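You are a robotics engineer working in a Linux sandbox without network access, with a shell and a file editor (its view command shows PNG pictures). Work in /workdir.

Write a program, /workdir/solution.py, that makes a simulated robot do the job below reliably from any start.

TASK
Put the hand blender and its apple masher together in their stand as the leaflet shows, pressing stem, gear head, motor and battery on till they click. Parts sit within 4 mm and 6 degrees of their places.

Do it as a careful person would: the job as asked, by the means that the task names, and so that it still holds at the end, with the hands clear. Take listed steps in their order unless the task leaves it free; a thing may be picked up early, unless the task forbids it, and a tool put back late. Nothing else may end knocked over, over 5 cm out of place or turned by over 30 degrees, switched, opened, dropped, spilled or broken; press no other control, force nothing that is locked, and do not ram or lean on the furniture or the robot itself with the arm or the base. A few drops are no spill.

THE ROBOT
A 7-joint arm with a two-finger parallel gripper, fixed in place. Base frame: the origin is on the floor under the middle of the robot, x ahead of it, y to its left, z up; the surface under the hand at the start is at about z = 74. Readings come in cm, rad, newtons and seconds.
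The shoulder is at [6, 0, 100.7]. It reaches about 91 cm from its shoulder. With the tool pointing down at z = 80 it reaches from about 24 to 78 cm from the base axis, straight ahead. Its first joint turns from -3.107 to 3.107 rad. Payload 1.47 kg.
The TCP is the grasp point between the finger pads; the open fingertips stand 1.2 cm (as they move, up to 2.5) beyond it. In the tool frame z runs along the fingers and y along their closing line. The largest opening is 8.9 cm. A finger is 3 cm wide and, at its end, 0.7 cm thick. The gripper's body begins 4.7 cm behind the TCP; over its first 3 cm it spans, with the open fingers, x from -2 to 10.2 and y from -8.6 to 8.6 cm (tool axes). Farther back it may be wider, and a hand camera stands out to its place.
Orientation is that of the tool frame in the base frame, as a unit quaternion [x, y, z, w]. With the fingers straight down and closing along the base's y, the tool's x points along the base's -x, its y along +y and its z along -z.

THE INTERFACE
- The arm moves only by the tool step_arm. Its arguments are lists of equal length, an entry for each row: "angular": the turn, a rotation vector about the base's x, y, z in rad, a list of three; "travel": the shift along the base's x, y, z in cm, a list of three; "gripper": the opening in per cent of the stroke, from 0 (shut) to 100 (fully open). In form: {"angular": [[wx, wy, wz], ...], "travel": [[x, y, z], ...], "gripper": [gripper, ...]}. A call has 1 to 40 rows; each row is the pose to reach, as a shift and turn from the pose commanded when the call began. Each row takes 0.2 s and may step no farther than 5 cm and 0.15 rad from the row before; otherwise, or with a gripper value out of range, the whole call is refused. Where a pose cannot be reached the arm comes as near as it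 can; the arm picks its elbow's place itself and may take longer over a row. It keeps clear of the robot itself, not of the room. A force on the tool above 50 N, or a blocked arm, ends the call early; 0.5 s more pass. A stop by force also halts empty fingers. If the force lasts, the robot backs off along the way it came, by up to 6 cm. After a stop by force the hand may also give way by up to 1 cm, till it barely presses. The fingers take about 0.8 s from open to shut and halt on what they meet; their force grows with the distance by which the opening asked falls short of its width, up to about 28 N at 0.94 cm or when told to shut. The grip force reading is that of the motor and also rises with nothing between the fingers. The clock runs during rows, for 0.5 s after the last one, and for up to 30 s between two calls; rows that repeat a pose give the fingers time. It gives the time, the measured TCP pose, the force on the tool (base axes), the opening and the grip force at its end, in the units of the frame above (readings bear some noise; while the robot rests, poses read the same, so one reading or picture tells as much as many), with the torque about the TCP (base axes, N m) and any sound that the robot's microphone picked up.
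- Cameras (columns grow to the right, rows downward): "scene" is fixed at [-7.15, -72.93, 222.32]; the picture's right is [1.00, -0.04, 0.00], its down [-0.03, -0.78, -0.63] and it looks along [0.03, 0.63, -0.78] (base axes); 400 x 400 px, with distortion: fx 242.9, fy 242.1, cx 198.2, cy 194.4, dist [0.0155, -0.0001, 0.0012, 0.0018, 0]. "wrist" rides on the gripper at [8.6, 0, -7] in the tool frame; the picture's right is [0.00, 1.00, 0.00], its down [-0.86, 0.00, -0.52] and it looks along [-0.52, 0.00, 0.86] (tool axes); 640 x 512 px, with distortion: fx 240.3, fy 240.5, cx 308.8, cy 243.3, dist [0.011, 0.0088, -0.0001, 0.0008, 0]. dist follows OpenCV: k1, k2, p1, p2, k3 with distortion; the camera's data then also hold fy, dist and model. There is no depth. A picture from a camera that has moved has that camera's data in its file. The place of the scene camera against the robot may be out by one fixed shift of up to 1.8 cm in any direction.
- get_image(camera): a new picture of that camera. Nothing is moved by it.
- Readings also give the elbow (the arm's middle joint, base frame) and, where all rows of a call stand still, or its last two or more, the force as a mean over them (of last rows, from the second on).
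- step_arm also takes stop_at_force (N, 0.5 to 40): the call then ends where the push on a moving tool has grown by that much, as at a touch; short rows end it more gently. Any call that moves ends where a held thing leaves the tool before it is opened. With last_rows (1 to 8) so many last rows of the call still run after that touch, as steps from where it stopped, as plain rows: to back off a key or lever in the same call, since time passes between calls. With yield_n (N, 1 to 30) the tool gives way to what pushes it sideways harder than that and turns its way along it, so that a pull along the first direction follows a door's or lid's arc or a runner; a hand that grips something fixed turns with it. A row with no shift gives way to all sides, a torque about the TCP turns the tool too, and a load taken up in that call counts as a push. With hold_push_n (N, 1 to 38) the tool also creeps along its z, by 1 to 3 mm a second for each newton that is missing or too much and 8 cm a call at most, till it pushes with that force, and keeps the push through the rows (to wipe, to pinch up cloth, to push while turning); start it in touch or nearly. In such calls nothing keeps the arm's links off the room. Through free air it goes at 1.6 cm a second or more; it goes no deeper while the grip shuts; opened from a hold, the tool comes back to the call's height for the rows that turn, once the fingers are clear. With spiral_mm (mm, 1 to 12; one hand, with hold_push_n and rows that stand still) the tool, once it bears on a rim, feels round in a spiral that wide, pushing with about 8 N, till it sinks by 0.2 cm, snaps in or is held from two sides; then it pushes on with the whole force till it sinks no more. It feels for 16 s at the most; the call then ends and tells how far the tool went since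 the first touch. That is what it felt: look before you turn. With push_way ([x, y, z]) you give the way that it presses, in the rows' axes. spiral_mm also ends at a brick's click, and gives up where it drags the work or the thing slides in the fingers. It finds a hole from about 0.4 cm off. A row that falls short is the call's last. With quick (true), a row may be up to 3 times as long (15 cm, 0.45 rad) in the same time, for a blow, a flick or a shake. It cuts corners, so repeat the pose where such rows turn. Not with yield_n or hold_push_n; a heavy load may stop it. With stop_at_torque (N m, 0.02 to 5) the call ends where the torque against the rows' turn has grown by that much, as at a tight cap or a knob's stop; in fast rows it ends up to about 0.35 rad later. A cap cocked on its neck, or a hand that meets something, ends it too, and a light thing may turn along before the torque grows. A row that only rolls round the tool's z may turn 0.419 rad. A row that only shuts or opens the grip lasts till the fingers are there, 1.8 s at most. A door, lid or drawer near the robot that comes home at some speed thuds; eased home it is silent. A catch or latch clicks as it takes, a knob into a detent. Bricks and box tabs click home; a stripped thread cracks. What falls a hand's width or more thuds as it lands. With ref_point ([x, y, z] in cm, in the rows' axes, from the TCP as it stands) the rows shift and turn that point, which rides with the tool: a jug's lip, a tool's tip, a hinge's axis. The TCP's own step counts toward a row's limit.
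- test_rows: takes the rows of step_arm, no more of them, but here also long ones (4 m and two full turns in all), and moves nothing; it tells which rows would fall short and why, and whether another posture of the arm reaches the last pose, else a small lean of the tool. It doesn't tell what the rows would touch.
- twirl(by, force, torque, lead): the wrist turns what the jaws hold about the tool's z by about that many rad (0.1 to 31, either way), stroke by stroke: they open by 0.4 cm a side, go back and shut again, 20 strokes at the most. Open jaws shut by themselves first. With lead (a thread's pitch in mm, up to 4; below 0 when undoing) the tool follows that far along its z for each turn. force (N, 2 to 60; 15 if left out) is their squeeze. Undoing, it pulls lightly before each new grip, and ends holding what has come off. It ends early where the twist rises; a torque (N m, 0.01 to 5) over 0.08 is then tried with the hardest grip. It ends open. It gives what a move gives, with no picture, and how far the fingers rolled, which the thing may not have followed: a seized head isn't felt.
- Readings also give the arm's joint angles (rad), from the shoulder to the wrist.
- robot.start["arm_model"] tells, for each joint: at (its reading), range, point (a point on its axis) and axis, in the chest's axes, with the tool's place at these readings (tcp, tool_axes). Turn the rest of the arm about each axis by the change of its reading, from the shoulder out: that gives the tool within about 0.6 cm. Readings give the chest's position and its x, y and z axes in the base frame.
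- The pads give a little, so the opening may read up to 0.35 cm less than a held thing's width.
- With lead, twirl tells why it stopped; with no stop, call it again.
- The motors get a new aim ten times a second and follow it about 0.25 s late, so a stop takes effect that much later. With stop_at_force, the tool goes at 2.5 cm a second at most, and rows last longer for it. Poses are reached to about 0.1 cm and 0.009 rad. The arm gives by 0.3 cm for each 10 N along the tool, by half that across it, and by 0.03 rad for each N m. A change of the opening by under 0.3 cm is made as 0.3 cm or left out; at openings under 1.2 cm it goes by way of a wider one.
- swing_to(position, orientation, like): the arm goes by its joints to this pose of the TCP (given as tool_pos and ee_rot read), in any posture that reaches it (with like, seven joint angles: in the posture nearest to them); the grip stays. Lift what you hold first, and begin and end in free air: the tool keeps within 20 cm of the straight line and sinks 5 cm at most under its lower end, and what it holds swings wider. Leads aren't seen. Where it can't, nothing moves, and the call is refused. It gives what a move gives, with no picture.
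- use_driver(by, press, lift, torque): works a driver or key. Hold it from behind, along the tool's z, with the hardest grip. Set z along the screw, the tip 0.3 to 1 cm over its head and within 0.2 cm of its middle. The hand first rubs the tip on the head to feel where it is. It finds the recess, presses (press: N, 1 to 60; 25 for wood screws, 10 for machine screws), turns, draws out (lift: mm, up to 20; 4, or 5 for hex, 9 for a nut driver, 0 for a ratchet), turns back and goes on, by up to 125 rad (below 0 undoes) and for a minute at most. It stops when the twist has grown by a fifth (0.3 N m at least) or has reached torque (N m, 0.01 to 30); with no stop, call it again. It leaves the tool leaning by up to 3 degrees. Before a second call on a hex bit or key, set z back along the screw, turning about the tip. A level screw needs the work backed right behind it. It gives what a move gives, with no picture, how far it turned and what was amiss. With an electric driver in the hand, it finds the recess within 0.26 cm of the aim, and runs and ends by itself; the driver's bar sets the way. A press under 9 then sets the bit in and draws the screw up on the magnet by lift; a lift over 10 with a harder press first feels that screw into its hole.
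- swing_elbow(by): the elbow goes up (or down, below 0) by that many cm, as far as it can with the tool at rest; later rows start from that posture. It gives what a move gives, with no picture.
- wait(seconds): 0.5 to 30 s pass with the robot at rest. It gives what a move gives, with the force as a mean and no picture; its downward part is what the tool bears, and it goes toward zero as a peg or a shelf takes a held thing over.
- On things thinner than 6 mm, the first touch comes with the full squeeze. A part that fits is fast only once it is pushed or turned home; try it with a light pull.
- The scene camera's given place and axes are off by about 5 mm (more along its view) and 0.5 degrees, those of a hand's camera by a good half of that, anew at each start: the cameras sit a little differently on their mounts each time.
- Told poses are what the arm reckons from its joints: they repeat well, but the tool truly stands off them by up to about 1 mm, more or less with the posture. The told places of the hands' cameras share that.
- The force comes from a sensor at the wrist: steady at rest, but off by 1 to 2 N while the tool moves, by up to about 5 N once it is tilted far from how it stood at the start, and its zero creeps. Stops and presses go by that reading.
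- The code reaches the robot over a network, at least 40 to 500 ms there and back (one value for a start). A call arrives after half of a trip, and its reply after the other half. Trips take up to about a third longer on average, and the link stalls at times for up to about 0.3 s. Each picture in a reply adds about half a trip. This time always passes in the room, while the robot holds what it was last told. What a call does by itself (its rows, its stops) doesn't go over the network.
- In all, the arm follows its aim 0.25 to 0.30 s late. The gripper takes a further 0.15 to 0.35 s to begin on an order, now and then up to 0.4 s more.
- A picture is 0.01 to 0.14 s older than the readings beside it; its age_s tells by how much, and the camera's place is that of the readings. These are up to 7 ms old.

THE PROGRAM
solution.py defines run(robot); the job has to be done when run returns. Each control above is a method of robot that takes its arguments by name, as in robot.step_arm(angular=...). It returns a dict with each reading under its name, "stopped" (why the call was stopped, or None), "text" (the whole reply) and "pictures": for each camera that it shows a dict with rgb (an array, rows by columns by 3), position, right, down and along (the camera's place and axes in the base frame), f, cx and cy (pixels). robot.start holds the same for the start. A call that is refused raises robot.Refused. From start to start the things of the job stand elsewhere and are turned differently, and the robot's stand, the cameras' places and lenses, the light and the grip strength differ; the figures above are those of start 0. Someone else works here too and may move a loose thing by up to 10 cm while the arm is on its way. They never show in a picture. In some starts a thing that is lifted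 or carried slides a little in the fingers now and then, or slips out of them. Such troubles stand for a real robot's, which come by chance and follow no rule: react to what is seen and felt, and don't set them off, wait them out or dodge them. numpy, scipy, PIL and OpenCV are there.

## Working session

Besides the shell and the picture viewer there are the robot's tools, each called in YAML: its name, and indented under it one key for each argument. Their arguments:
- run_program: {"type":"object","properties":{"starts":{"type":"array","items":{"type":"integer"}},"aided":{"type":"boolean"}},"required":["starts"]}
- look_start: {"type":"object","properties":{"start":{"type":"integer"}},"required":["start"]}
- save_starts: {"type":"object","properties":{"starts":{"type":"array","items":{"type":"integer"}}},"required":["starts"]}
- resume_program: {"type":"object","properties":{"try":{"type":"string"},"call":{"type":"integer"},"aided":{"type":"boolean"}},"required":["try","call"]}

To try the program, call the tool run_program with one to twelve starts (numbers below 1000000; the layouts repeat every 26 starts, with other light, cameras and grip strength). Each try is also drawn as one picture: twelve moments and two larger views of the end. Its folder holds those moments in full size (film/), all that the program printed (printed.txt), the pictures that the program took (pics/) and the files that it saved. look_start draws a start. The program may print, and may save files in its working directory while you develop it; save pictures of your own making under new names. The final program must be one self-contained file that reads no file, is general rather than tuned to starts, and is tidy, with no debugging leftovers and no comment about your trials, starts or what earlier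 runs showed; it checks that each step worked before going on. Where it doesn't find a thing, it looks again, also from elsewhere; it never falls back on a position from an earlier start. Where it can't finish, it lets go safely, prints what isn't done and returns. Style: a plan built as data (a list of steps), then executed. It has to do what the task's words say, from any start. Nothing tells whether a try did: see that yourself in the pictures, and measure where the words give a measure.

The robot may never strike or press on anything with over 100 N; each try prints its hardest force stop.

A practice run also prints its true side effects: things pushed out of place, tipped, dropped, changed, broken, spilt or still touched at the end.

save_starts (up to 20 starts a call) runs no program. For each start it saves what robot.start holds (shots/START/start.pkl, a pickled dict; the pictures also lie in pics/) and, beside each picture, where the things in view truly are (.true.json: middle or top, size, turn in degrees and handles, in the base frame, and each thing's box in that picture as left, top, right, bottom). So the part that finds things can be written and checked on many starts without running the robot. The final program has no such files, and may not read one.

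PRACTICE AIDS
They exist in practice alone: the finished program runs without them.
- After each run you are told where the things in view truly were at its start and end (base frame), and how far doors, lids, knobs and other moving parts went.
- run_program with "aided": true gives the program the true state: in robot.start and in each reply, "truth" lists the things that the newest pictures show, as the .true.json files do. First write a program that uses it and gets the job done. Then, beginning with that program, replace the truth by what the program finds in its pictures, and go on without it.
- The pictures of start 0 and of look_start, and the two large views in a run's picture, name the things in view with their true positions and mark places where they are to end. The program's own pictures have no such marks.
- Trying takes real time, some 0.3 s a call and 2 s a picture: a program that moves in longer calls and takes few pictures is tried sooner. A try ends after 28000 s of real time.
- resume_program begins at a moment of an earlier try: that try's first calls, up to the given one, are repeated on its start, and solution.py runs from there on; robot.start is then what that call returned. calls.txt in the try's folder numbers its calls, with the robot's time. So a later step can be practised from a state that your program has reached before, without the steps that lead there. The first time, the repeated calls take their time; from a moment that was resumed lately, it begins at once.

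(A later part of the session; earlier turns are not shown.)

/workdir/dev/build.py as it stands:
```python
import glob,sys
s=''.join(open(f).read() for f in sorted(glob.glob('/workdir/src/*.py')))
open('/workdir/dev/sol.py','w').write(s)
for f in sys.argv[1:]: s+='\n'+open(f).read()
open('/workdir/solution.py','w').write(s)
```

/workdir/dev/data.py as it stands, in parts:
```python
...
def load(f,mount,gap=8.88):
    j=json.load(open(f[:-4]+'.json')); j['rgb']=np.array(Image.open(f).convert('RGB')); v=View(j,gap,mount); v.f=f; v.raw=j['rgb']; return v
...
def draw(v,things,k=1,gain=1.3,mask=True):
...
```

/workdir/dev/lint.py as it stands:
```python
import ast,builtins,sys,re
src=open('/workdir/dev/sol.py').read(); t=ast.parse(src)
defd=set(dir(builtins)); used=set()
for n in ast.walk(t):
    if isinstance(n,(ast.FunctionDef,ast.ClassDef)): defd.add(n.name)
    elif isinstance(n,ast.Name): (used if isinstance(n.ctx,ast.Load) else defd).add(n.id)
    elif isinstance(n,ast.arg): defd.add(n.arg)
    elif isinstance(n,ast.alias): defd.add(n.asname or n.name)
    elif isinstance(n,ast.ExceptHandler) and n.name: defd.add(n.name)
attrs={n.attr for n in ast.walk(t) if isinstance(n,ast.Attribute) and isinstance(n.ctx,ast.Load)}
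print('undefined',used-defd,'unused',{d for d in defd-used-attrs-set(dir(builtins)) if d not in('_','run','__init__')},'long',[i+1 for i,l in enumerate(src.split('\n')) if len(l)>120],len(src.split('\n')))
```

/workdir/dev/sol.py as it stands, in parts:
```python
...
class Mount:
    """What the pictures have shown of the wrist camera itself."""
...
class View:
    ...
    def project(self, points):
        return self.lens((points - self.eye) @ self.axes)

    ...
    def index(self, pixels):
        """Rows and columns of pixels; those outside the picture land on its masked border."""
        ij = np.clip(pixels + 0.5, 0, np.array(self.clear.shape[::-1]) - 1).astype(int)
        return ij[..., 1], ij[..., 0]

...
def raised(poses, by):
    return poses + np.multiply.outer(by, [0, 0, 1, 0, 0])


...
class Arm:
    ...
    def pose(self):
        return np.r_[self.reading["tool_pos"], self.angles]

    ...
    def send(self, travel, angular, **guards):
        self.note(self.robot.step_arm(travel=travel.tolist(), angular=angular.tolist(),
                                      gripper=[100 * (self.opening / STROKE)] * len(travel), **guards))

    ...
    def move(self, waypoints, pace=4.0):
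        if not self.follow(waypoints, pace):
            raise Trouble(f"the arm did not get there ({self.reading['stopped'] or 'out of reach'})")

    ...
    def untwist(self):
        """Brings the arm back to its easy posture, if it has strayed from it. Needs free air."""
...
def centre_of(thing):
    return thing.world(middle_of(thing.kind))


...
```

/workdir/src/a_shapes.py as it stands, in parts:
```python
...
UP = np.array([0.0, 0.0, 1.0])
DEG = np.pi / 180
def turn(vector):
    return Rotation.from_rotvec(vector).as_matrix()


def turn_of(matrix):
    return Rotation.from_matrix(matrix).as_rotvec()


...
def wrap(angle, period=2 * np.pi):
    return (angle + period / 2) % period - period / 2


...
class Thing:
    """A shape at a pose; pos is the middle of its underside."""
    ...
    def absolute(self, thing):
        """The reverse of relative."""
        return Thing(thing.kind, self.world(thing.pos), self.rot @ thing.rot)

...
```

run_program:
  starts: [0,2]
  aided: true

```text
start 0: the program ran to its end; ended at 520 s after 258 calls; force stops 0; side effects: hb rod is still touched; picture: runs/011_start0/film.png
truly, at the start (base frame, cm): blender stand middle [54.9, 1.3, 75.9], turned -82.0 degrees; mashing cage middle [40.3, 9.1, 75.8], turned 74.0 degrees; mashing paddle middle [31.4, 23.8, 75.7], turned -137.0 degrees; drive rod middle [38.3, -4.9, 78.7], turned 75.0 degrees; blending foot middle [63.3, 19.9, 81.0], turned -40.0 degrees; masher stem middle [60.2, -26.7, 79.6], turned 118.0 degrees; gear head middle [41.3, 23.8, 76.6], turned -24.0 degrees; motor unit middle [59.4, 29.5, 80.0], turned 45.0 degrees; battery pack middle [49.3, -15.9, 76.3], turned -33.0 degrees; screw band middle [36.8, 38.9, 75.0], turned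 90.0 degrees; screw band middle [45.5, 38.3, 75.0], turned 90.0 degrees; glass lid middle [39.1, 48.3, 75.4], turned 90.0 degrees; glass lid middle [46.9, 48.3, 75.4], turned 90.0 degrees; screw band middle [54.2, 38.9, 75.0], turned 90.0 degrees; lid board middle [50.8, 48.3, 74.4], turned 90.0 degrees; glass lid middle [54.7, 48.3, 75.4], turned 90.0 degrees
truly, at the end (base frame, cm): blender stand middle [55.0, 1.3, 75.9], turned -82.0 degrees; mashing cage middle [54.3, 6.5, 77.2], turned 91.0 degrees; blending foot middle [55.7, -4.5, 82.4], turned -93.0 degrees; drive rod middle [35.8, -3.0, 109.1], turned 59.0 degrees; masher stem middle [54.3, 6.5, 84.1], turned 127.0 degrees; gear head middle [54.3, 6.5, 90.7], turned -23.0 degrees; motor unit middle [59.4, 29.5, 80.0], turned 45.0 degrees; battery pack middle [49.3, -15.9, 76.3], turned -33.0 degrees; rod holder middle [37.5, -7.8, 75.6], turned -105.0 degrees
paddle: it cannot be lined up as it is held
second rod: it does not go in
second rod: it does not go in
second rod: there is no room to put it down
second rod: there is no room to put it down
second rod: there is no room to put it down
second rod: there is no room to put it down
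second rod: there is no room to put it down
second rod: there is no room to put it down
second rod: there is no room to put it down
second rod: there is no room to put it down
second rod: there is no room to put it down
second rod: there is no room to put it down
second rod: there is no room to put it down
second rod: there is no room to put it down
second rod: there is no room to put it down
Not done: second rod onto foot, motor onto foot, battery onto motor
calls 258 t 520.0

start 2: the program ran to its end; ended at 485 s after 250 calls; force stops 0; side effects: none; picture: runs/011_start2/film.png
truly, at the start (base frame, cm): blender stand middle [53.9, -6.2, 75.9], turned -78.0 degrees; mashing cage middle [48.1, -26.8, 75.8], turned 38.0 degrees; mashing paddle middle [48.1, 21.7, 75.7], turned 109.0 degrees; drive rod middle [39.0, -11.1, 78.7], turned 89.0 degrees; blending foot middle [66.2, 4.2, 81.0], turned 176.0 degrees; drive rod middle [38.8, -17.1, 78.7], turned 89.0 degrees; masher stem middle [62.5, -32.0, 79.6], turned -21.0 degrees; gear head middle [34.4, 5.0, 76.6], turned -117.0 degrees; motor unit middle [50.7, 12.3, 80.0], turned -89.0 degrees; battery pack middle [37.1, -26.0, 76.3], turned -33.0 degrees; rod holder middle [38.9, -14.1, 75.6], turned -91.0 degrees
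truly, at the end (base frame, cm): blender stand middle [53.9, -6.2, 75.9], turned -78.0 degrees; mashing cage middle [53.0, -1.1, 77.2], turned 48.0 degrees; blending foot middle [55.1, -11.9, 82.4], turned 133.0 degrees; masher stem middle [53.0, -1.1, 84.1], turned -11.0 degrees; gear head middle [53.0, -1.1, 90.7], turned -116.0 degrees; motor unit middle [55.1, -11.9, 93.9], turned -81.0 degrees; battery pack middle [55.1, -11.9, 101.1], turned -30.0 degrees; rod holder middle [38.9, -14.1, 75.6], turned -91.0 degrees
cage: it has moved
cage: it has moved
second rod: it does not go in
The blender and the masher are assembled.
calls 250 t 485.0
```

```bash
cd /workdir
sed -n '13,200p' runs/011_start2/log.txt | sed 's/  */ /g; s/\[ /[/g' | cut -c1-200
```

```text
 19 56.7 pick CAGE
 19 56.7 choose_grasp [48.01 -26.9 77.32 -130.63 0. ] c 0.0 seat True q [1.02 0.28 -1.18 2. 0.14 1.08 1.84] [0.7s]
 21 62.3 refit cage v1 q 0.79 [47.96 -26.84 73.98] d [-0.05 0.05 0. ] err [-0.14 -0.04 -0.02] tilt 0.0/0 
 23 66.0 refit cage v1 q 0.04 [48.67 -26.74 73.98] d [0.71 0.11 0. ] err [0.17 5.76 -0.02] tilt 0.0/0 
 23 66.0 !! it has moved
 23 66.0 pick CAGE
 23 66.0 choose_grasp [47.96 -26.84 77.32 -130.61 0. ] c 0.0 seat True q [0.34 0.54 -0.96 2.09 0.61 0.82 1.29] [0.7s]
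 25 70.2 refit cage v1 q 0.01 [47.68 -26.59 73.98] d [-0.28 0.25 -0. ] err [-0.82 5.91 -0.02] tilt 0.0/0 
 25 70.2 refit cage v1 q 0.01 [47.68 -26.59 73.98] d [-0.28 0.25 -0. ] err [-0.82 5.91 -0.02] tilt 0.0/0 
 25 70.2 find cage v1 q 0.80 [48.39 -32.57 74.04] ax [-0. 0. 1.] err [-0.11 -0.07 0.04] tilt 0.0/0 
 25 70.2 refit cage v1 q 0.80 [48.39 -32.57 74.04] d [-0. -0. 0.] err [-0.11 -0.07 0.04] tilt 0.0/0 
 25 70.2 !! it has moved
 25 70.2 pick CAGE
 25 70.2 choose_grasp [48.39 -32.57 77.39 -90.53 0. ] c 0.0 seat True q [0.59 0.4 -1.12 1.9 0.4 1.1 1.59] 
 27 74.4 refit cage v1 q 0.83 [48.4 -32.55 74.04] d [0. 0.01 0. ] err [-0.1 -0.05 0.04] tilt 0.0/0 
 29 78.0 refit cage v1 q 0.73 [48.39 -32.53 74.04] d [-0. 0.03 0. ] err [-0.11 -0.03 0.04] tilt 0.0/0 
 29 78.0 refit cage v2 q 0.79 [48.39 -32.54 74.05] d [-0. 0.01 0. ] err [-0.11 -0.04 0.05] tilt 0.0/0 
 33 84.3 . step_ {'stop_at_force': 4.0} [48.39, -32.51, 77.38] F [0.4, 0.4, -0.4] gap 8.88 
 34 86.5 set_fingers 0.0 -> 7.96 F [0.3, 0.5, -0.4] 
 34 86.5 insert CAGE
 36 91.7 check_hold q 0.34 [0.01 0. 3.33] 0.3 | fit q 0.52 d [-0.13 0.01 -0.03] 1.4 | err [0.06 -0.09 0.12] tilt 0.3/0 [0.6s]
 36 91.7 refit stand v1 q 0.77 [53.87 -6.16 73.98] d [0.04 0.03 0. ] err [-0.03 0.04 -0.02] tilt 0.0/0 yaw -78/-78.0 
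 41 99.3 check_hold q 0.54 [0.01 0. 3.33] 0.3 | fit q 0.58 d [-0.03 0.01 -0.04] 0.5 | err [0.06 -0.04 0.07] tilt 0.2/0 
 41 99.3 line_up [52.8 -1.05 78.72 -86.77 0.32] rel 0.0 off [-0.04 -0.06] [0.17 -0. 0.15] q [0.83 0.38 -0.86 2.23 0.43 0.71 1.19] [1.5s]
 42 102.0 . step_ {'stop_at_force': 4.0} [52.78, -1.05, 78.82] F [-0.5, -0.1, 1.3] gap 7.96 row 6: the force on the tool changed by as much a 
 45 105.2 refit cage v1 q 0.73 [52.69 -1.02 75.38] d [-0.11 0.05 0. ] err [-0.11 0.08 -0.02] tilt 0.0/0 
 45 105.2 pick PADDLE
 45 105.2 choose_grasp [48.24 20.99 78.2 93.42 0. ] c 0.0 seat True q [0.89 0.26 -0.93 2.21 0.3 0.79 1.28] [1.1s]
 47 114.2 refit paddle v1 q 0.66 [48.21 20.97 73.95] d [-0.03 -0.02 -0. ] err [-0.15 0.02 -0.05] tilt 0.0/0 yaw -11/109.0 
 49 117.5 refit paddle v1 q 0.77 [48.27 20.92 73.95] d [0.06 -0.05 -0. ] err [-0.09 -0.03 -0.05] tilt 0.0/0 yaw -11/109.0 
 49 117.5 refit paddle v2 q 0.71 [48.25 20.95 73.95] d [0.04 -0.02 0. ] err [-0.11 -0.01 -0.05] tilt 0.0/0 yaw -11/109.0 
 53 123.3 . step_ {'stop_at_force': 4.0} [48.22, 20.94, 78.1] F [0.6, 0.5, 0.2] gap 3.84 
 54 125.0 set_fingers 0.0 -> 1.72 F [0.7, 0.6, 0.3] 
 54 125.0 insert PADDLE
 56 129.8 check_hold SLID q 0.53 [-0.4 -0.01 4.4 ] 0.3 | fit q 0.53 d [0.1 -0. -0.11] 0.8 | err [-0.32 -0.16 -0.23] tilt 0.4/1 yaw -78/42.0 [0.6s]
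 56 129.8 refit cage v1 q 0.66 [52.66 -1.02 75.38] d [-0.02 -0. -0. ] err [-0.14 0.08 -0.02] tilt 0.0/0 
 56 129.8 refit cage v1 q 0.66 [52.66 -1.02 75.38] d [-0. -0. -0.] err [-0.14 0.08 -0.02] tilt 0.0/0 
 58 132.7 check_hold q 0.53 [-0.4 -0.01 4.4 ] 0.3 | fit q 0.52 d [0.11 -0. -0.14] 0.9 | err [-0.32 -0.16 -0.23] tilt 0.1/0 yaw -78/42.0 [0.6s]
 58 132.7 refit cage v1 q 0.66 [52.68 -1.01 75.38] d [0.01 0.01 0. ] err [-0.12 0.09 -0.02] tilt 0.0/0 
 58 132.7 refit cage v1 q 0.66 [52.68 -1.02 75.38] d [-0. -0. 0.] err [-0.12 0.08 -0.02] tilt 0.0/0 
 63 139.4 check_hold q 0.49 [-0.4 -0.01 4.4 ] 0.3 | fit q 0.46 d [0.15 -0. -0.17] 1.1 | err [-0.27 -0.14 -0.2 ] tilt 0.1/0 yaw -78/42.0 [0.6s]
 63 139.4 line_up [53.01 -0.86 80.18 26.06 0.29] rel 0.0 off [-0.03 -0.05] [-0.06 0.05 -0.17] q [0.93 0.31 -0.97 2.21 0.37 0.78 -0.75] [2.6s]
 64 142.8 . step_ {'stop_at_force': 4.0} [53.01, -0.9, 81.36] F [0.3, 0.5, -0.4] gap 1.68 row 9: the force on the tool changed by as much a 
 65 146.5 . step_ {'hold_push_n': 8, 'spiral_mm': 3} [53.08, -0.94, 79.94] F [-0.1, 0.8, 1.2] gap 1.68 row 10: it sank and bears again, or is held from {'the tool went since the first touch': [0.02, -
 68 149.5 refit paddle v1 q 0.61 [52.95 -0.98 75.78] d [0.27 0.03 -0. ] err [-0.1 -0.01 -0.02] tilt 0.0/0 yaw -74/46.0 
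 68 149.5 pick STEM
 68 149.5 choose_grasp [62.47 -32.02 83.81 22.45 0. ] c 0.0 seat True q [0.91 0.28 -0.95 2.2 0.33 0.8 -0.71] 
 70 154.0 refit stem v1 q 0.88 [62.49 -31.96 74.01] d [0.02 0.05 0. ] err [-0.02 0.04 0.01] tilt 0.0/0 
 72 156.9 refit stem v1 q 0.76 [62.51 -31.98 74.01] d [0.03 -0.01 -0. ] err [0.01 0.02 0.01] tilt 0.0/0 
 72 156.9 refit stem v2 q 0.84 [62.5 -31.97 74.01] d [0.01 -0.01 -0. ] err [-0. 0.03 0.01] tilt 0.0/0 
 76 163.7 . step_ {'stop_at_force': 4.0} [62.46, -31.95, 83.74] F [0.1, 0.7, 0.2] gap 5.8 
 77 165.2 set_fingers 0.0 -> 3.72 F [0.1, 1.0, 0.3] 
 77 165.2 insert STEM
 79 169.6 check_hold q 0.73 [0.01 0. 9.73] 0.1 | fit q 0.81 d [-0.06 -0. 0.08] 0.1 | err [0.02 -0.03 0.09] tilt 0.2/0 
 79 169.6 refit cage v1 q 0.64 [52.87 -0.96 75.38] d [0.2 0.06 0. ] err [-0.13 0.04 -0.02] tilt 0.0/0 
 79 169.6 refit cage v1 q 0.64 [52.87 -0.96 75.38] d [-0. -0. 0.] err [-0.13 0.04 -0.02] tilt 0.0/0 
 84 176.3 check_hold q 0.72 [0.01 0. 9.73] 0.1 | fit q 0.81 d [-0.03 -0. 0.08] 0.1 | err [0.02 -0.01 0.07] tilt 0.2/0 
 84 176.3 line_up [52.85 -0.97 88.12 27.62 0.08] rel 0.0 off [-0.05 0.06] [0.15 -0.04 0.08] q [1.03 0.16 -1.08 2.16 0.18 0.92 -0.64] [1.4s]
 85 178.8 . step_ {'stop_at_force': 4.0} [52.84, -1.04, 88.31] F [0.2, 0.2, 1.0] gap 3.72 row 5: the force on the tool changed by as much a 
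 86 181.5 . step_ {'hold_push_n': 28.0} [53.23, -1.14, 87.44] F [-3.9, -0.9, 23.0] gap 3.64 {'heard': 'snap'}
 90 186.2 refit stem v1 q 0.78 [52.95 -1.12 78.38] d [0.08 -0.15 0. ] err [-0.05 -0.02 -0.02] tilt 0.0/0 
 90 186.2 pick FIRST ROD
 90 186.2 choose_grasp [38.87 -11.14 83.85 63.28 0. ] c 0.0 seat True q [1.08 0.06 -1.12 2.08 0.06 1.05 -0.55] [1.7s]
 92 191.4 refit holder v1 q 0.75 [38.84 -14.07 74. ] d [0.05 0.07 0. ] err [-0.06 0.03 -0. ] tilt 0.0/0 
 92 191.4 refit first rod v1 q 0.50 [38.92 -11.07 74.5 ] d [0.01 0.01 0. ] err [-0.08 0.03 0. ] tilt 0.0/0 
 94 194.3 refit first rod v1 q 0.55 [38.92 -11.1 74.5 ] d [0. -0.03 -0. ] err [-0.08 -0. 0. ] tilt 0.0/0 
 94 194.3 refit holder v2 q 0.84 [38.84 -14.1 74. ] d [-0. -0.03 0. ] err [-0.06 -0. 0. ] tilt 0.0/0 
 94 194.3 refit first rod v2 q 0.55 [38.93 -11.07 74.5 ] d [0.01 0.02 0. ] err [-0.07 0.02 0. ] tilt 0.0/0 
 98 200.2 . step_ {'stop_at_force': 4.0} [38.93, -11.08, 83.84] F [0.6, 0.5, 0.2] gap 3.32 
 99 201.9 set_fingers 0.0 -> 1.4 F [0.6, 0.6, 0.3] 
 99 201.9 insert FIRST ROD
101 206.0 check_hold SLID q 0.58 [-0.22 -0. 9.56] -0.6 | fit q 0.58 d [-0.02 -0. 0.03] -0.7 | err [-0.19 -0.2 -0.25] tilt 0.5/0 
101 206.0 refit stem v1 q 0.88 [52.93 -1.1 78.38] d [-0.02 0.02 0. ] err [-0.07 0. -0.02] tilt 0.0/0 
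101 206.0 refit stem v1 q 0.87 [52.93 -1.1 78.38] d [-0. -0. 0.] err [-0.07 0. -0.02] tilt 0.0/0 
103 208.8 check_hold q 0.58 [-0.22 -0. 9.56] -0.6 | fit q 0.58 d [-0.01 -0. 0.07] -0.8 | err [-0.11 -0.25 -0.21] tilt 0.2/1 
103 208.8 refit stem v1 q 0.87 [52.94 -1.1 78.38] d [0.01 -0. 0. ] err [-0.06 -0. -0.02] tilt 0.0/0 
103 208.8 refit stem v1 q 0.87 [52.94 -1.1 78.39] d [-0. -0. 0.] err [-0.06 -0. -0.01] tilt 0.0/0 
108 215.2 check_hold q 0.68 [-0.22 -0. 9.56] -0.6 | fit q 0.67 d [0.05 -0. -0.05] -0.6 | err [-0.16 -0.19 -0.14] tilt 0.4/1 [0.5s]
108 215.2 line_up [53.09 -0.82 92.09 61.66 -0.61] rel 0.6 off [-0.03 0.02] [0.07 0.38 -0.45] q [1.51 -0.18 -1.44 1.96 -0.2 1.21 -0.94] [2.3s]
109 220.5 . step_ {'stop_at_force': 4.0} [53.14, -0.87, 92.62] F [0.5, 0.0, 0.0] gap 1.4 
112 223.5 refit first rod v1 q 0.66 [52.99 -1.06 82.53] d [0.05 0.04 -0. ] err [-0.01 -0.06 0.03] tilt 0.0/0 
112 223.5 pick GEAR HEAD
112 223.5 choose_grasp [34.28 4.95 77.9 31.94 0. ] c 0.0 seat True q [1.63 -0.15 -1.59 2. -0.18 1.15 -0.95] [0.8s]
114 228.2 refit gear head v1 q 0.46 [34.32 4.97 73.95] d [0.04 0.02 -0. ] err [-0.08 -0.03 -0.05] tilt 0.0/0 
114 228.2 refit gear head v1 q 0.46 [34.32 4.97 73.95] d [0.04 0.02 -0. ] err [-0.08 -0.03 -0.05] tilt 0.0/0 
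114 228.2 find gear head v1 q 0.47 [34.32 4.98 73.99] ax [-0. -0. 1.] err [-0.08 -0.02 -0.01] tilt 0.0/0 
116 231.7 refit gear head v1 q 0.61 [34.32 4.92 73.99] d [0. -0.06 -0. ] err [-0.08 -0.08 -0.01] tilt 0.0/0 
116 231.7 refit gear head v2 q 0.59 [34.32 4.94 73.99] d [0. -0.04 0. ] err [-0.08 -0.06 -0.01] tilt 0.0/0 
120 238.2 . step_ {'stop_at_force': 4.0} [34.33, 4.96, 77.93] F [0.9, 1.2, -0.1] gap 6.32 
121 240.5 set_fingers 0.0 -> 4.36 F [1.1, 1.3, 0.1] 
121 240.5 insert GEAR HEAD
123 244.6 check_hold q 0.59 [0.01 -0. 3.94] -0.4 | fit q 0.64 d [-0.08 -0. 0.1 ] -0.6 | err [-0.06 -0.04 -0.03] tilt 0.1/0 [0.5s]
123 244.6 refit stem v1 q 0.88 [52.96 -1.08 78.39] d [0.02 0.02 0. ] err [-0.04 0.02 -0.01] tilt 0.0/0 
123 244.6 refit stem v1 q 0.88 [52.96 -1.08 78.39] d [0. 0. 0.] err [-0.04 0.02 -0.01] tilt 0.0/0 
128 251.2 check_hold q 0.59 [0.01 -0. 3.94] -0.4 | fit q 0.62 d [-0.08 -0. 0.06] -0.7 | err [-0.07 -0.04 0. ] tilt 0.1/0 [0.6s]
128 251.2 line_up [52.97 -1.07 92.11 32.71 -0.44] rel 0.0 off [0.08 0.04] [0.11 -0. -0.07] q [1.2 0.05 -1.23 2.04 0.05 1.09 -0.63] [1.6s]
129 254.7 . step_ {'stop_at_force': 4.0} [52.92, -1.04, 93.03] F [0.4, 1.0, -2.4] gap 4.36 row 10: the force on the tool changed by as much 
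130 257.4 . step_ {'hold_push_n': 28.0} [53.16, -1.18, 92.05] F [-8.4, -0.5, 27.2] gap 4.36 {'heard': 'snap'}
134 262.1 refit gear head v1 q 0.65 [52.98 -1.09 88.17] d [0.02 -0.01 -0. ] err [-0.02 0.01 0.07] tilt 0.0/0 
134 262.1 pick FOOT
134 262.1 choose_grasp [66.2 4.14 86.5 10.94 0. ] c 0.0 seat True q [1.17 -0.02 -1.18 2. -0.03 1.16 -0.57] [0.6s]
136 265.7 refit foot v1 q 0.71 [66.21 4.22 73.98] d [0.01 0.07 0. ] err [0.01 0.02 -0.02] tilt 0.0/0 
138 268.7 refit foot v1 q 0.66 [66.25 4.16 73.98] d [0.03 -0.06 0. ] err [0.04 -0.04 -0.02] tilt 0.0/0 
138 268.7 refit foot v2 q 0.68 [66.23 4.19 73.98] d [0.01 -0.03 -0. ] err [0.03 -0.01 -0.02] tilt 0.0/0 
142 275.5 . step_ {'stop_at_force': 4.0} [66.22, 4.11, 86.46] F [0.3, 1.3, 0.4] gap 6.12 
143 277.7 set_fingers 0.0 -> 4.16 F [0.4, 1.2, 0.7] 
143 277.7 insert FOOT
145 282.5 check_hold q 0.62 [0.07 -0. 12.48] -0.2 | fit q 0.64 d [0.02 0.01 -0. ] -0.4 | err [0.05 0.02 0.07] tilt 0.4/0 [0.6s]
145 282.5 refit stand v1 q 0.60 [54.06 -6.14 73.98] d [0.19 0.03 0. ] err [0.16 0.06 -0.02] tilt 0.0/0 yaw -80/-78.0 
150 290.4 check_hold q 0.61 [0.07 -0. 12.48] -0.2 | fit q 0.64 d [0.19 0.01 0.01] -1.1 | err [0.01 0.01 0.01] tilt 0.2/0 [0.5s]
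150 290.4 line_up [55.06 -11.84 87.86 -32.43 -0.24] rel 0.0 off [0.02 -0.05] [-0.13 0.15 0.2 ] q [1.83 -0.41 -1.95 1.98 -0.44 1.05 0.65] [1.6s]
151 294.0 . step_ {'stop_at_force': 4.0} [55.07, -11.9, 87.89] F [0.4, 0.2, 0.3] gap 4.16 row 9: the force on the tool changed by as much a 
154 297.2 refit foot v1 q 0.68 [55.07 -11.91 75.38] d [-0.01 -0.06 0. ] err [-0.03 -0.01 -0.02] tilt 0.0/0 
154 297.2 pick SECOND ROD
154 297.2 choose_grasp [38.76 -17.1 83.85 -35.56 0. ] c 0.0 seat True q [1.77 -0.37 -1.87 1.9 -0.39 1.17 0.61] [2.1s]
156 303.1 refit holder v1 q 0.78 [38.86 -14.12 74. ] d [0.02 -0.02 0. ] err [-0.04 -0.02 0. ] tilt 0.0/0 
156 303.1 refit second rod v1 q 0.50 [38.79 -17.12 74.5 ] d [0. 0. 0.] err [-0.01 -0.02 0. ] tilt 0.0/0 
158 306.0 refit second rod v1 q 0.45 [38.72 -17.08 74.5 ] d [-0.07 0.05 -0. ] err [-0.08 0.02 0. ] tilt 0.0/0 
158 306.0 refit holder v2 q 0.73 [38.84 -14.1 74. ] d [-0.02 0.02 0. ] err [-0.06 -0. 0. ] tilt 0.0/0 
158 306.0 refit second rod v2 q 0.50 [38.77 -17.11 74.5 ] d [0.01 -0.01 0. ] err [-0.03 -0.01 0. ] tilt 0.0/0 
162 311.8 . step_ {'stop_at_force': 4.0} [38.78, -17.09, 83.88] F [0.0, 0.8, 0.1] gap 3.4 
163 313.5 set_fingers 0.0 -> 1.4 F [0.2, 0.8, 0.1] 
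163 313.5 insert SECOND ROD
165 317.5 check_hold SLID q 0.50 [-0.71 0.02 10.62] 4.6 | fit q 0.51 d [0.12 0. -0.23] 5.1 | err [-0.27 0.25 -1.25] tilt 4.6/0 [0.8s]
165 317.5 refit foot v1 q 0.74 [55.04 -11.89 75.38] d [-0.03 0.02 0. ] err [-0.06 0.01 -0.02] tilt 0.0/0 
165 317.5 refit foot v1 q 0.74 [55.04 -11.89 75.38] d [0. 0. 0.] err [-0.06 0.01 -0.02] tilt 0.0/0 
167 320.7 check_hold q 0.55 [-0.71 0.02 10.62] 4.6 | fit q 0.57 d [0.14 0. -0.26] 5.0 | err [-0.28 0.24 -1.18] tilt 0.2/5 [0.5s]
167 320.7 refit foot v1 q 0.84 [55.04 -11.87 75.38] d [-0. 0.01 0. ] err [-0.06 0.03 -0.02] tilt 0.0/0 
167 320.7 refit foot v1 q 0.84 [55.04 -11.87 75.38] d [-0. -0. 0.] err [-0.06 0.03 -0.02] tilt 0.0/0 
172 327.5 check_hold q 0.48 [-0.71 0.02 10.62] 4.6 | fit q 0.47 d [0.63 0. -0.28] 2.0 | err [-0.2 0.23 -1.2 ] tilt 0.2/5 [0.7s]
172 327.5 line_up [54.94 -11.77 92.97 -38.81 4.56] rel 0.0 off [0.09 0. ] [0.02 -0.19 0.24] q [1.11 0.2 -1.42 1.89 0.18 1.16 0.31] [3.0s]
173 330.7 . step_ {'stop_at_force': 4.0} [55.01, -11.79, 98.87] F [0.6, 1.5, 0.6] gap 1.4 row 8: the force on the tool changed by as much a 
174 348.0 . step_ {'hold_push_n': 8, 'spiral_mm': 3} [54.87, -11.92, 98.71] F [1.0, 0.9, 6.1] gap 1.36 {'the tool went since the first touch': [-0.21, -0.11, -0.14]}
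176 350.0 . step_ {'stop_at_force': 4.0} [54.79, -11.75, 98.67] F [-0.1, 1.3, 0.6] gap 1.36 row 2: the force on the tool changed by as much a 
177 351.3 !! it does not go in
177 351.3 insert SECOND ROD
179 353.6 check_hold SLID q 0.57 [-0.67 0.02 10.17] 5.7 | fit q 0.56 d [0.09 0. -0.17] 6.0 | err [-0.11 0.13 -0.88] tilt 1.5/4 [0.5s]
179 353.6 refit foot v1 q 0.84 [55.05 -11.91 75.38] d [0.02 -0.04 0. ] err [-0.05 -0.01 -0.02] tilt 0.0/0 
179 353.6 refit foot v1 q 0.84 [55.05 -11.91 75.38] d [0. -0. 0.] err [-0.05 -0.01 -0.02] tilt 0.0/0 
181 356.4 check_hold q 0.56 [-0.67 0.02 10.17] 5.7 | fit q 0.56 d [0.08 0. -0.15] 6.1 | err [-0.08 0.02 -0.85] tilt 0.4/6 [0.5s]
181 356.4 refit foot v1 q 0.81 [55.04 -11.93 75.38] d [-0.01 -0.02 0. ] err [-0.06 -0.03 -0.02] tilt 0.0/0 
181 356.4 refit foot v1 q 0.81 [55.04 -11.93 75.38] d [0. 0. 0.] err [-0.06 -0.03 -0.02] tilt 0.0/0 
186 363.2 check_hold SLID q 0.55 [-0.24 0.06 9.45] -0.3 | fit q 0.56 d [0.03 -0. -0.06] -0.1 | err [-0.25 0.14 -0.12] tilt 5.9/5 [0.7s]
188 366.3 check_hold q 0.59 [-0.24 0.06 9.45] -0.3 | fit q 0.58 d [-0.01 -0. -0. ] 0.1 | err [-0.24 0.13 -0.21] tilt 0.4/0 
188 366.3 refit foot v1 q 0.74 [55.04 -11.92 75.38] d [0. 0.01 0. ] err [-0.06 -0.02 -0.02] tilt 0.0/0 
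188 366.3 refit foot v1 q 0.74 [55.04 -11.92 75.38] d [0. 0. 0.] err [-0.06 -0.02 -0.02] tilt 0.0/0 
193 372.8 check_hold q 0.49 [-0.24 0.06 9.45] -0.3 | fit q 0.46 d [0.02 0. 0. ] -0.2 | err [-0.21 0.13 -0.22] tilt 0.4/1 [0.7s]
193 372.8 line_up [55.31 -12.06 91.78 -38.81 -0.32] rel 0.6 off [0.03 0.02] [-0.31 0.19 0.2 ] q [0.85 0.28 -1.22 1.81 0.29 1.25 0.23] [4.3s]
194 378.3 . step_ {'stop_at_force': 4.0} [55.3, -12.13, 92.32] F [0.3, 1.5, -0.4] gap 1.36 
197 381.3 refit second rod v1 q 0.40 [54.93 -11.83 82.33] d [-0.11 0.09 -0. ] err [-0.07 -0.03 0.03] tilt 0.0/0 
197 381.3 pick MOTOR
199 386.0 refit motor v1 q 0.64 [50.63 12.3 73.97] d [0.02 -0.02 -0. ] err [-0.07 -0. -0.03] tilt 0.0/0 yaw 12/-89.0 
201 390.9 refit motor v1 q 0.57 [50.62 12.31 73.97] d [-0.01 0.01 0. ] err [-0.08 0.01 -0.03] tilt 0.0/0 yaw 12/-89.0 
203 395.9 refit motor v1 q 0.66 [50.61 12.31 73.97] d [-0.01 -0. -0. ] err [-0.09 0.01 -0.03] tilt 0.0/0 yaw 12/-89.0 
205 400.8 refit motor v1 q 0.64 [50.62 12.3 73.97] d [0.02 -0.01 -0. ] err [-0.08 0. -0.03] tilt 0.0/0 yaw 12/-89.0 
205 400.8 look_for_button True err [-0.08 0. -0.03] tilt 0.0/0 yaw -88/-89.0 [1.5s]
205 400.8 choose_grasp [50.62 12.3 83.86 37.41 0. ] c 0.0 seat True q [1.12 -0.08 -0.77 2.25 -0.07 0.95 -2.24] [0.6s]
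207 406.9 refit motor v1 q 0.63 [50.7 12.36 73.97] d [0.08 0.06 0. ] err [-0. 0.06 -0.03] tilt 0.0/0 yaw -88/-89.0 
209 409.6 refit motor v1 q 0.68 [50.66 12.36 73.97] d [-0.04 -0.01 -0. ] err [-0.04 0.06 -0.03] tilt 0.0/0 yaw -87/-89.0 
209 409.6 refit motor v2 q 0.69 [50.67 12.37 73.97] d [-0.03 0. 0. ] err [-0.03 0.07 -0.03] tilt 0.0/0 yaw -87/-89.0 
213 416.6 . step_ {'stop_at_force': 4.0} [50.65, 12.31, 83.84] F [0.2, 0.9, 0.4] gap 6.76 
214 418.8 set_fingers 0.0 -> 4.8 F [0.4, 1.0, 0.3] 
214 418.8 insert MOTOR
216 424.2 check_hold q 0.59 [0.09 -0. 9.87] -0.2 | fit q 0.66 d [-0.04 -0. -0.03] -0.2 | err [0.04 0.05 -0.04] tilt 0.1/0 yaw -80/-81.0 
216 424.2 refit foot v1 q 0.73 [55.03 -11.89 75.38] d [-0.01 0.03 0. ] err [-0.07 0.01 -0.02] tilt 0.0/0 
216 424.2 refit foot v1 q 0.73 [55.03 -11.89 75.38] d [0. -0. 0.] err [-0.07 0.01 -0.02] tilt 0.0/0 
221 430.7 check_hold q 0.57 [0.09 -0. 9.87] -0.2 | fit q 0.66 d [-0.02 -0. -0.06] -0.3 | err [-0.03 0.01 -0.01] tilt 0.2/0 yaw -80/-81.0 [0.5s]
221 430.7 line_up [55. -11.92 97.9 44.98 -0.22] rel 0.0 off [0.05 -0.01] [-0.13 -0.21 -0.05] q [0.74 0.18 -1.06 1.78 0.16 1.28 -1.15] [1.5s]
222 434.5 . step_ {'stop_at_force': 4.0} [54.97, -11.86, 97.89] F [0.4, 0.9, -2.5] gap 4.8 row 10: the force on the tool changed by as much 
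223 437.2 . step_ {'hold_push_n': 28.0} [55.25, -12.01, 97.7] F [-4.6, 3.2, 25.8] gap 4.8 {'heard': 'snap'}
227 442.2 refit motor v1 q 0.71 [55.04 -11.89 88.03] d [0.01 0. -0. ] err [-0.06 0.01 0.13] tilt 0.0/0 yaw -80/-81.0 
227 442.2 pick BATTERY
227 442.2 choose_grasp [37.05 -26.12 77.9 41.93 0. ] c 0.0 seat True q [0.7 0.17 -1.02 1.69 0.14 1.38 -1.13] 
229 446.9 refit battery v1 q 0.46 [37.18 -25.89 74. ] d [0.13 0.23 0. ] err [0.08 0.11 0. ] tilt 0.0/0 
229 446.9 refit battery v1 q 0.46 [37.18 -25.89 74. ] d [0.13 0.23 0. ] err [0.08 0.11 0. ] tilt 0.0/0 
229 446.9 find battery v1 q 0.46 [37.18 -25.89 74. ] ax [-0. -0. 1.] err [0.08 0.11 0. ] tilt 0.0/0 
231 450.4 refit battery v1 q 0.56 [37.07 -26.06 74. ] d [-0.11 -0.17 -0. ] err [-0.03 -0.06 -0. ] tilt 0.0/0 
231 450.4 refit battery v2 q 0.59 [37.07 -26.06 74. ] d [-0.1 -0.17 -0. ] err [-0.03 -0.06 0. ] tilt 0.0/0 
235 456.9 . step_ {'stop_at_force': 4.0} [37.1, -26.06, 77.82] F [0.1, 0.8, 0.4] gap 6.72 
236 459.1 set_fingers 0.0 -> 4.8 F [0.0, 0.8, 0.8] 
236 459.1 insert BATTERY
238 464.3 check_hold q 0.62 [-0.03 -0. 3.82] 0.1 | fit q 0.67 d [0.01 -0. 0.02] -0.0 | err [-0.09 -0.1 0.07] tilt 0.2/0 [0.5s]
238 464.3 refit motor v1 q 0.70 [55.05 -11.88 88.03] d [0.01 0.01 0. ] err [-0.05 0.02 0.13] tilt 0.0/0 yaw -80/-81.0 
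238 464.3 refit motor v1 q 0.70 [55.05 -11.88 88.03] d [-0. 0. 0.] err [-0.05 0.02 0.13] tilt 0.0/0 yaw -80/-81.0 
243 470.9 check_hold q 0.67 [-0.03 -0. 3.82] 0.1 | fit q 0.68 d [0.02 -0. -0.01] -0.3 | err [-0.09 -0.09 -0.01] tilt 0.2/0 [0.5s]
243 470.9 line_up [55.07 -11.86 102.47 45.63 0.15] rel 0.0 off [0.06 -0.01] [0.17 0.05 -0.06] q [0.9 0.24 -1.27 1.7 0.24 1.37 -1.21] [1.5s]
244 473.6 . step_ {'stop_at_force': 4.0} [55.06, -11.93, 103.26] F [-0.8, 0.6, 0.5] gap 4.8 row 6: the force on the tool changed by as much a 
245 476.4 . step_ {'hold_push_n': 28.0} [55.2, -11.96, 102.5] F [-4.2, 1.7, 25.9] gap 4.8 {'heard': 'snap'}
```

```bash
cd /workdir && cat >> dev/data.py <<'E'
def shot(d,n):
    """view, tool, held, things, truth of picture n of run d"""
    r=pickle.load(open(d+'/tr.pkl','rb'))[n]; m=Mount(); m.error,m.table_hue=r['mount']
    v=load(f'{d}/pics/{n:03d}_wrist.png',m,r['gap'])
    return v,Thing('tool',*r['tool']),r['held'] and Thing(*r['held']),{k:Thing(*t) for k,t in r['things'].items()},r['truth']
def crop(v,things,k=3,size=(130,170),centre=None,gain=1.6):
    c=(v.project(centre if centre is not None else centre_of(things[0]))).astype(int)
    im=np.pad(draw(v,things,k,gain),((200*k,200*k),(200*k,200*k),(0,0))); c=c+200
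    return im[(c[1]-size[1]//2)*k:(c[1]+size[1]//2)*k,(c[0]-size[0]//2)*k:(c[0]+size[0]//2)*k]
E
cat > dev/e6.py <<'E'
exec(open('/workdir/dev/data.py').read())
ims=[]
for n,z in ((56,4.17),(63,4.17),(101,9.35),(108,9.35),(165,9.38),(172,9.38)):
    v,tool,h,T,tr=shot('runs/011_start2',n)
    h.pos=np.array([0,0,z]); h.rot=turn(np.cross(h.rot[:,2],-UP))@h.rot
    ims.append(crop(v,[tool.absolute(h)],4,(76,150)))
Image.fromarray(np.hstack(ims)).save('/tmp/m.png')
E
python3 dev/e6.py
```

```text
Traceback (most recent call last):
  File "/workdir/dev/e6.py", line 4, in <module>
    v,tool,h,T,tr=shot('runs/011_start2',n)
                  ~~~~^^^^^^^^^^^^^^^^^^^^^
  File "<string>", line 32, in shot
  File "<string>", line 7, in load
FileNotFoundError: [Errno 2] No such file or directory: 'runs/011_start2/pics/056_wrist.json'
```

View /tmp/m.png

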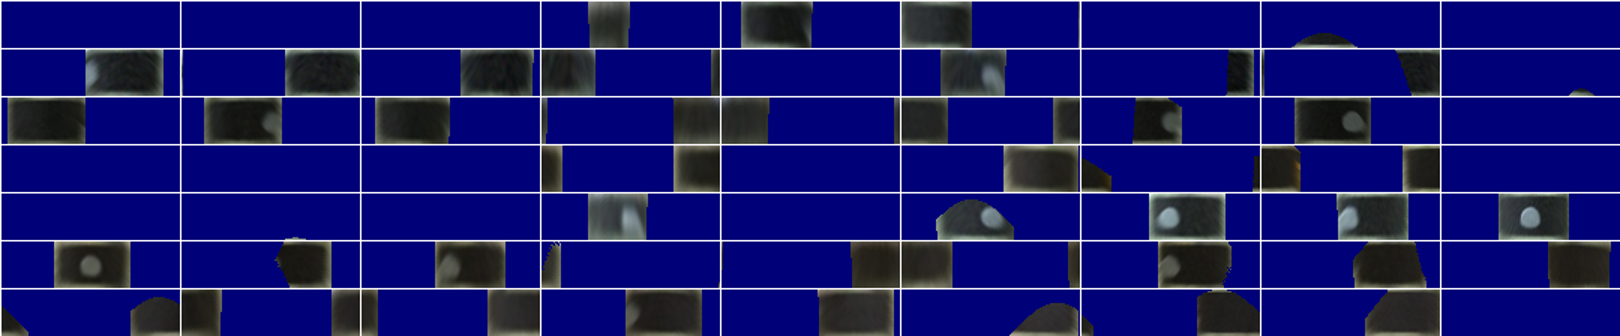

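```bash
cd /workdir && ls runs/011_start2/pics | grep png | tr '\n' ' '; sed -n '1,8p' runs/011_start2/calls.txt; du -sh runs/011_start2; df -h /workdir | tail -1
```

```text
000_scene.png 000_wrist.png 004_wrist.png 006_wrist.png 009_wrist.png 011_wrist.png 014_wrist.png 016_wrist.png 019_wrist.png 022_wrist.png 025_wrist.png 028_wrist.png 030_wrist.png 033_wrist.png 035_wrist.png 038_wrist.png 047_wrist.png 053_wrist.png 058_wrist.png 061_wrist.png 063_wrist.png 072_wrist.png 074_wrist.png 080_wrist.png 086_wrist.png 088_wrist.png 091_wrist.png 099_wrist.png 104_wrist.png 111_wrist.png 114_wrist.png 116_wrist.png 124_wrist.png 126_wrist.png 132_wrist.png 136_wrist.png 139_wrist.png 141_wrist.png 149_wrist.png 154_wrist.png 161_wrist.png 163_wrist.png 166_wrist.png 173_wrist.png 179_wrist.png 183_wrist.png 186_wrist.png 188_wrist.png 195_wrist.png 198_wrist.png 203_wrist.png 211_wrist.png 213_wrist.png 218_wrist.png 221_wrist.png 226_wrist.png 230_wrist.png 233_wrist.png 235_wrist.png 237_wrist.png 239_wrist.png 242_wrist.png 244_wrist.png 251_wrist.png 257_wrist.png 263_wrist.png 265_wrist.png 267_wrist.png 275_wrist.png 280_wrist.png 287_wrist.png 1 6.2 s step_arm
2 7.4 s step_arm
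3 7.5 s get_image
4 9.7 s step_arm
5 9.9 s get_image
6 13.7 s step_arm
7 13.9 s get_image
8 17.7 s step_arm
30M	runs/011_start2
/dev/vda        252G  1.7G   80G   3% /
```

```bash
cd /workdir && python3 - <<'E'
p='dev/data.py'; s=open(p).read()
s=s.replace("""r=pickle.load(open(d+'/tr.pkl','rb'))[n];""","""A=pickle.load(open(d+'/tr.pkl','rb')); r=A[n];""").replace("""f'{d}/pics/{n:03d}_wrist.png'""","""sorted(glob.glob(d+'/pics/*wrist.png'),key=lambda f:int(f.split('/')[-1].split('_')[0]))[1+sorted(A).index(n)]""")
open(p,'w').write(s)
E
python3 dev/e6.py
```

```text
(no output)
```

View /tmp/m.png

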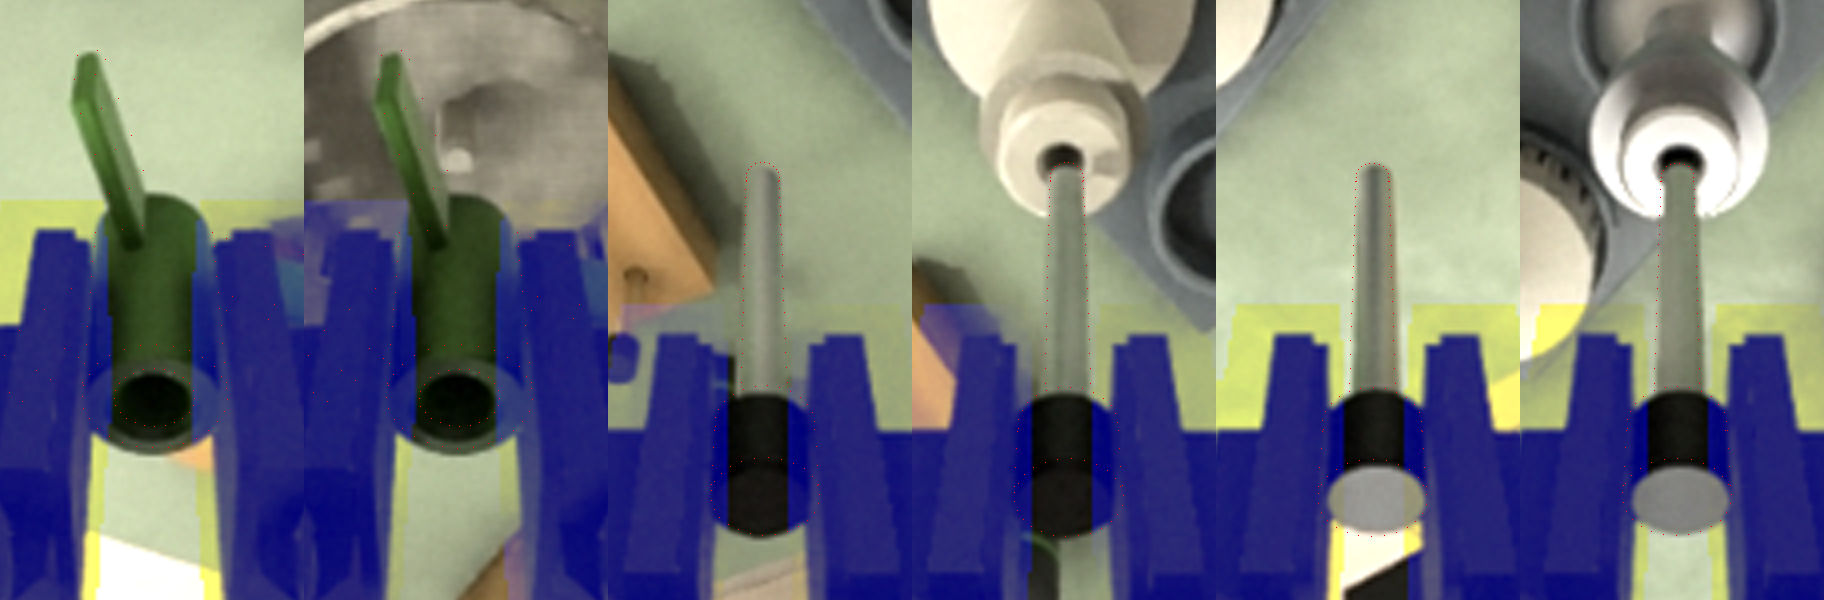

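```bash
cd /workdir && cat > dev/t4.py <<'E'
np.set_printoptions(precision=2, suppress=True, linewidth=200)
def run(robot):
    a=Arm(robot); P=np.array([52,-2,100,.5,0.])
    a.move([raised(a.pose,108-a.pose[2]),raised(P,8),P])
    t0=a.tool; c=np.zeros(3); w=np.zeros(3)
    def go(d,r=(0,0,0),n=2,**k):
        nonlocal c,w
        a.send(np.tile(np.array(d,float),(n,1)),np.tile(np.array(r,float)*DEG,(n,1)),**k); c=c+d; w=w+r
        print(d,r,n,k,'err',a.tool.pos-t0.pos-c,turn_of(a.tool.rot@t0.rot.T)/DEG-w,np.array(a.reading['joint angles'])[:3])
    go((0,0,0));go((0,0,0));go((0,0,0),n=6)
    for i in range(3): go((.03,0,0))
    for i in range(3): go((-.03,0,0))
    for i in range(3): go((0,.05,0))
    for i in range(3): go((0,0,0),(0,.15,0))
    for i in range(4): go((0,0,-.5))
    for i in range(2): go((0,0,-.5),stop_at_force=4)
    a.reading=robot.swing_elbow(by=30); print(a.reading['joint angles'],a.reading['elbow'])
    go((0,0,0))
    a.untwist(); print(a.reading['joint angles'])
    for i in range(3): go((0,0,-.5))
E
python3 dev/build.py dev/t4.py
```

```text
(no output)
```

run_program:
  starts: [2]
  aided: true

```text
start 2: the program ran to its end; ended at 39 s after 28 calls; force stops 0; side effects: none; picture: runs/012_start2/film.png
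truly, at the start (base frame, cm): blender stand middle [53.9, -6.2, 75.9], turned -78.0 degrees; mashing cage middle [48.1, -26.8, 75.8], turned 38.0 degrees; mashing paddle middle [48.1, 21.7, 75.7], turned 109.0 degrees; drive rod middle [39.0, -11.1, 78.7], turned 89.0 degrees; blending foot middle [66.2, 4.2, 81.0], turned 176.0 degrees; drive rod middle [38.8, -17.1, 78.7], turned 89.0 degrees; masher stem middle [62.5, -32.0, 79.6], turned -21.0 degrees; gear head middle [34.4, 5.0, 76.6], turned -117.0 degrees; motor unit middle [50.7, 12.3, 80.0], turned -89.0 degrees; battery pack middle [37.1, -26.0, 76.3], turned -33.0 degrees; rod holder middle [38.9, -14.1, 75.6], turned -91.0 degrees
truly, at the end (base frame, cm): blender stand middle [53.9, -6.2, 75.9], turned -78.0 degrees; mashing cage middle [48.1, -26.8, 75.8], turned 38.0 degrees; mashing paddle middle [48.1, 21.7, 75.7], turned 109.0 degrees; drive rod middle [39.0, -11.1, 78.7], turned 89.0 degrees; blending foot middle [66.2, 4.2, 81.0], turned 176.0 degrees; drive rod middle [38.8, -17.1, 78.7], turned 89.0 degrees; masher stem middle [62.5, -32.0, 79.6], turned -21.0 degrees; gear head middle [34.4, 5.0, 76.6], turned -117.0 degrees; motor unit middle [50.7, 12.3, 80.0], turned -89.0 degrees; battery pack middle [37.1, -26.0, 76.3], turned -33.0 degrees; rod holder middle [38.9, -14.1, 75.6], turned -91.0 degrees; leaflet middle [81.6, -2.5, 87.3], turned -93.0 degrees; screw band middle [45.5, 33.3, 75.0], turned 90.0 degrees; screw band middle [54.2, 33.9, 75.0], turned 90.0 degrees; screw band middle [62.9, 33.3, 75.0], turned 90.0 degrees; screw band middle [36.8, 33.9, 75.0], turned 90.0 degrees
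(0, 0, 0) (0, 0, 0) 2 {} err [-0.08  0.04 -0.01] [0.11 0.03 0.  ] [-0.87 -0.07  0.81]
(0, 0, 0) (0, 0, 0) 2 {} err [-0.08  0.03 -0.01] [0.11 0.03 0.  ] [-0.87 -0.07  0.81]
(0, 0, 0) (0, 0, 0) 6 {} err [-0.08  0.04 -0.01] [0.11 0.03 0.  ] [-0.87 -0.07  0.81]
(0.03, 0, 0) (0, 0, 0) 2 {} err [ 0.    0.01 -0.04] [0.11 0.03 0.  ] [-0.87 -0.07  0.81]
(0.03, 0, 0) (0, 0, 0) 2 {} err [-0.04  0.   -0.03] [0.11 0.03 0.  ] [-0.87 -0.07  0.81]
(0.03, 0, 0) (0, 0, 0) 2 {} err [-0.07  0.   -0.03] [0.11 0.03 0.  ] [-0.87 -0.07  0.81]
(-0.03, 0, 0) (0, 0, 0) 2 {} err [-0.04  0.   -0.03] [0.11 0.03 0.  ] [-0.87 -0.07  0.81]
(-0.03, 0, 0) (0, 0, 0) 2 {} err [-0.01  0.   -0.03] [0.11 0.03 0.  ] [-0.87 -0.07  0.81]
(-0.03, 0, 0) (0, 0, 0) 2 {} err [ 0.02  0.   -0.03] [0.11 0.03 0.  ] [-0.87 -0.07  0.81]
(0, 0.05, 0) (0, 0, 0) 2 {} err [-0.06 -0.04 -0.03] [0. 0. 0.] [-0.87 -0.08  0.81]
(0, 0.05, 0) (0, 0, 0) 2 {} err [-0.07  0.04 -0.03] [0.11 0.03 0.  ] [-0.87 -0.07  0.81]
(0, 0.05, 0) (0, 0, 0) 2 {} err [-0.07 -0.02 -0.03] [0.11 0.03 0.  ] [-0.87 -0.07  0.81]
(0, 0, 0) (0, 0.15, 0) 2 {} err [-0.07 -0.02 -0.03] [ 0.11 -0.12  0.  ] [-0.87 -0.07  0.81]
(0, 0, 0) (0, 0.15, 0) 2 {} err [-0.06 -0.01 -0.03] [ 0.22  0.23 -0.  ] [-0.87 -0.07  0.81]
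(0, 0, 0) (0, 0.15, 0) 2 {} err [-0.06 -0.02 -0.03] [ 0.22  0.08 -0.  ] [-0.87 -0.07  0.81]
(0, 0, -0.5) (0, 0, 0) 2 {} err [-0.02 -0.01 -0.04] [ 0.22  0.08 -0.  ] [-0.87 -0.06  0.81]
(0, 0, -0.5) (0, 0, 0) 2 {} err [-0.03 -0.03 -0.05] [ 0.22  0.08 -0.  ] [-0.87 -0.05  0.81]
(0, 0, -0.5) (0, 0, 0) 2 {} err [-0.02 -0.02 -0.08] [ 0.22  0.08 -0.  ] [-0.87 -0.05  0.81]
(0, 0, -0.5) (0, 0, 0) 2 {} err [ 0.   -0.04 -0.07] [ 0.22  0.08 -0.  ] [-0.86 -0.04  0.81]
(0, 0, -0.5) (0, 0, 0) 2 {'stop_at_force': 4} err [-0.08 -0.04 -0.04] [ 0.22  0.08 -0.  ] [-0.86 -0.04  0.81]
(0, 0, -0.5) (0, 0, 0) 2 {'stop_at_force': 4} err [-0.04 -0.   -0.07] [ 0.22  0.08 -0.  ] [-0.86 -0.03  0.81]
[-0.86, -0.035, 0.812, 2.058, 0.028, 1.115, -0.564] [10.6, 0.51, 130.12]
(0, 0, 0) (0, 0, 0) 2 {} err [-0.03 -0.01 -0.05] [ 0.22  0.08 -0.  ] [-0.86 -0.04  0.81]
[-0.506, -0.024, 0.461, 2.058, 0.014, 1.115, -0.552]
(0, 0, -0.5) (0, 0, 0) 2 {} err [-0.01 -0.04 -0.06] [ 0.22  0.08 -0.  ] [-0.5  -0.02  0.46]
(0, 0, -0.5) (0, 0, 0) 2 {} err [ 0.02 -0.04 -0.07] [ 0.22  0.08 -0.  ] [-0.5  -0.02  0.46]
(0, 0, -0.5) (0, 0, 0) 2 {} err [-0.08 -0.03 -0.04] [ 0.22  0.08 -0.  ] [-0.5  -0.01  0.46]
```

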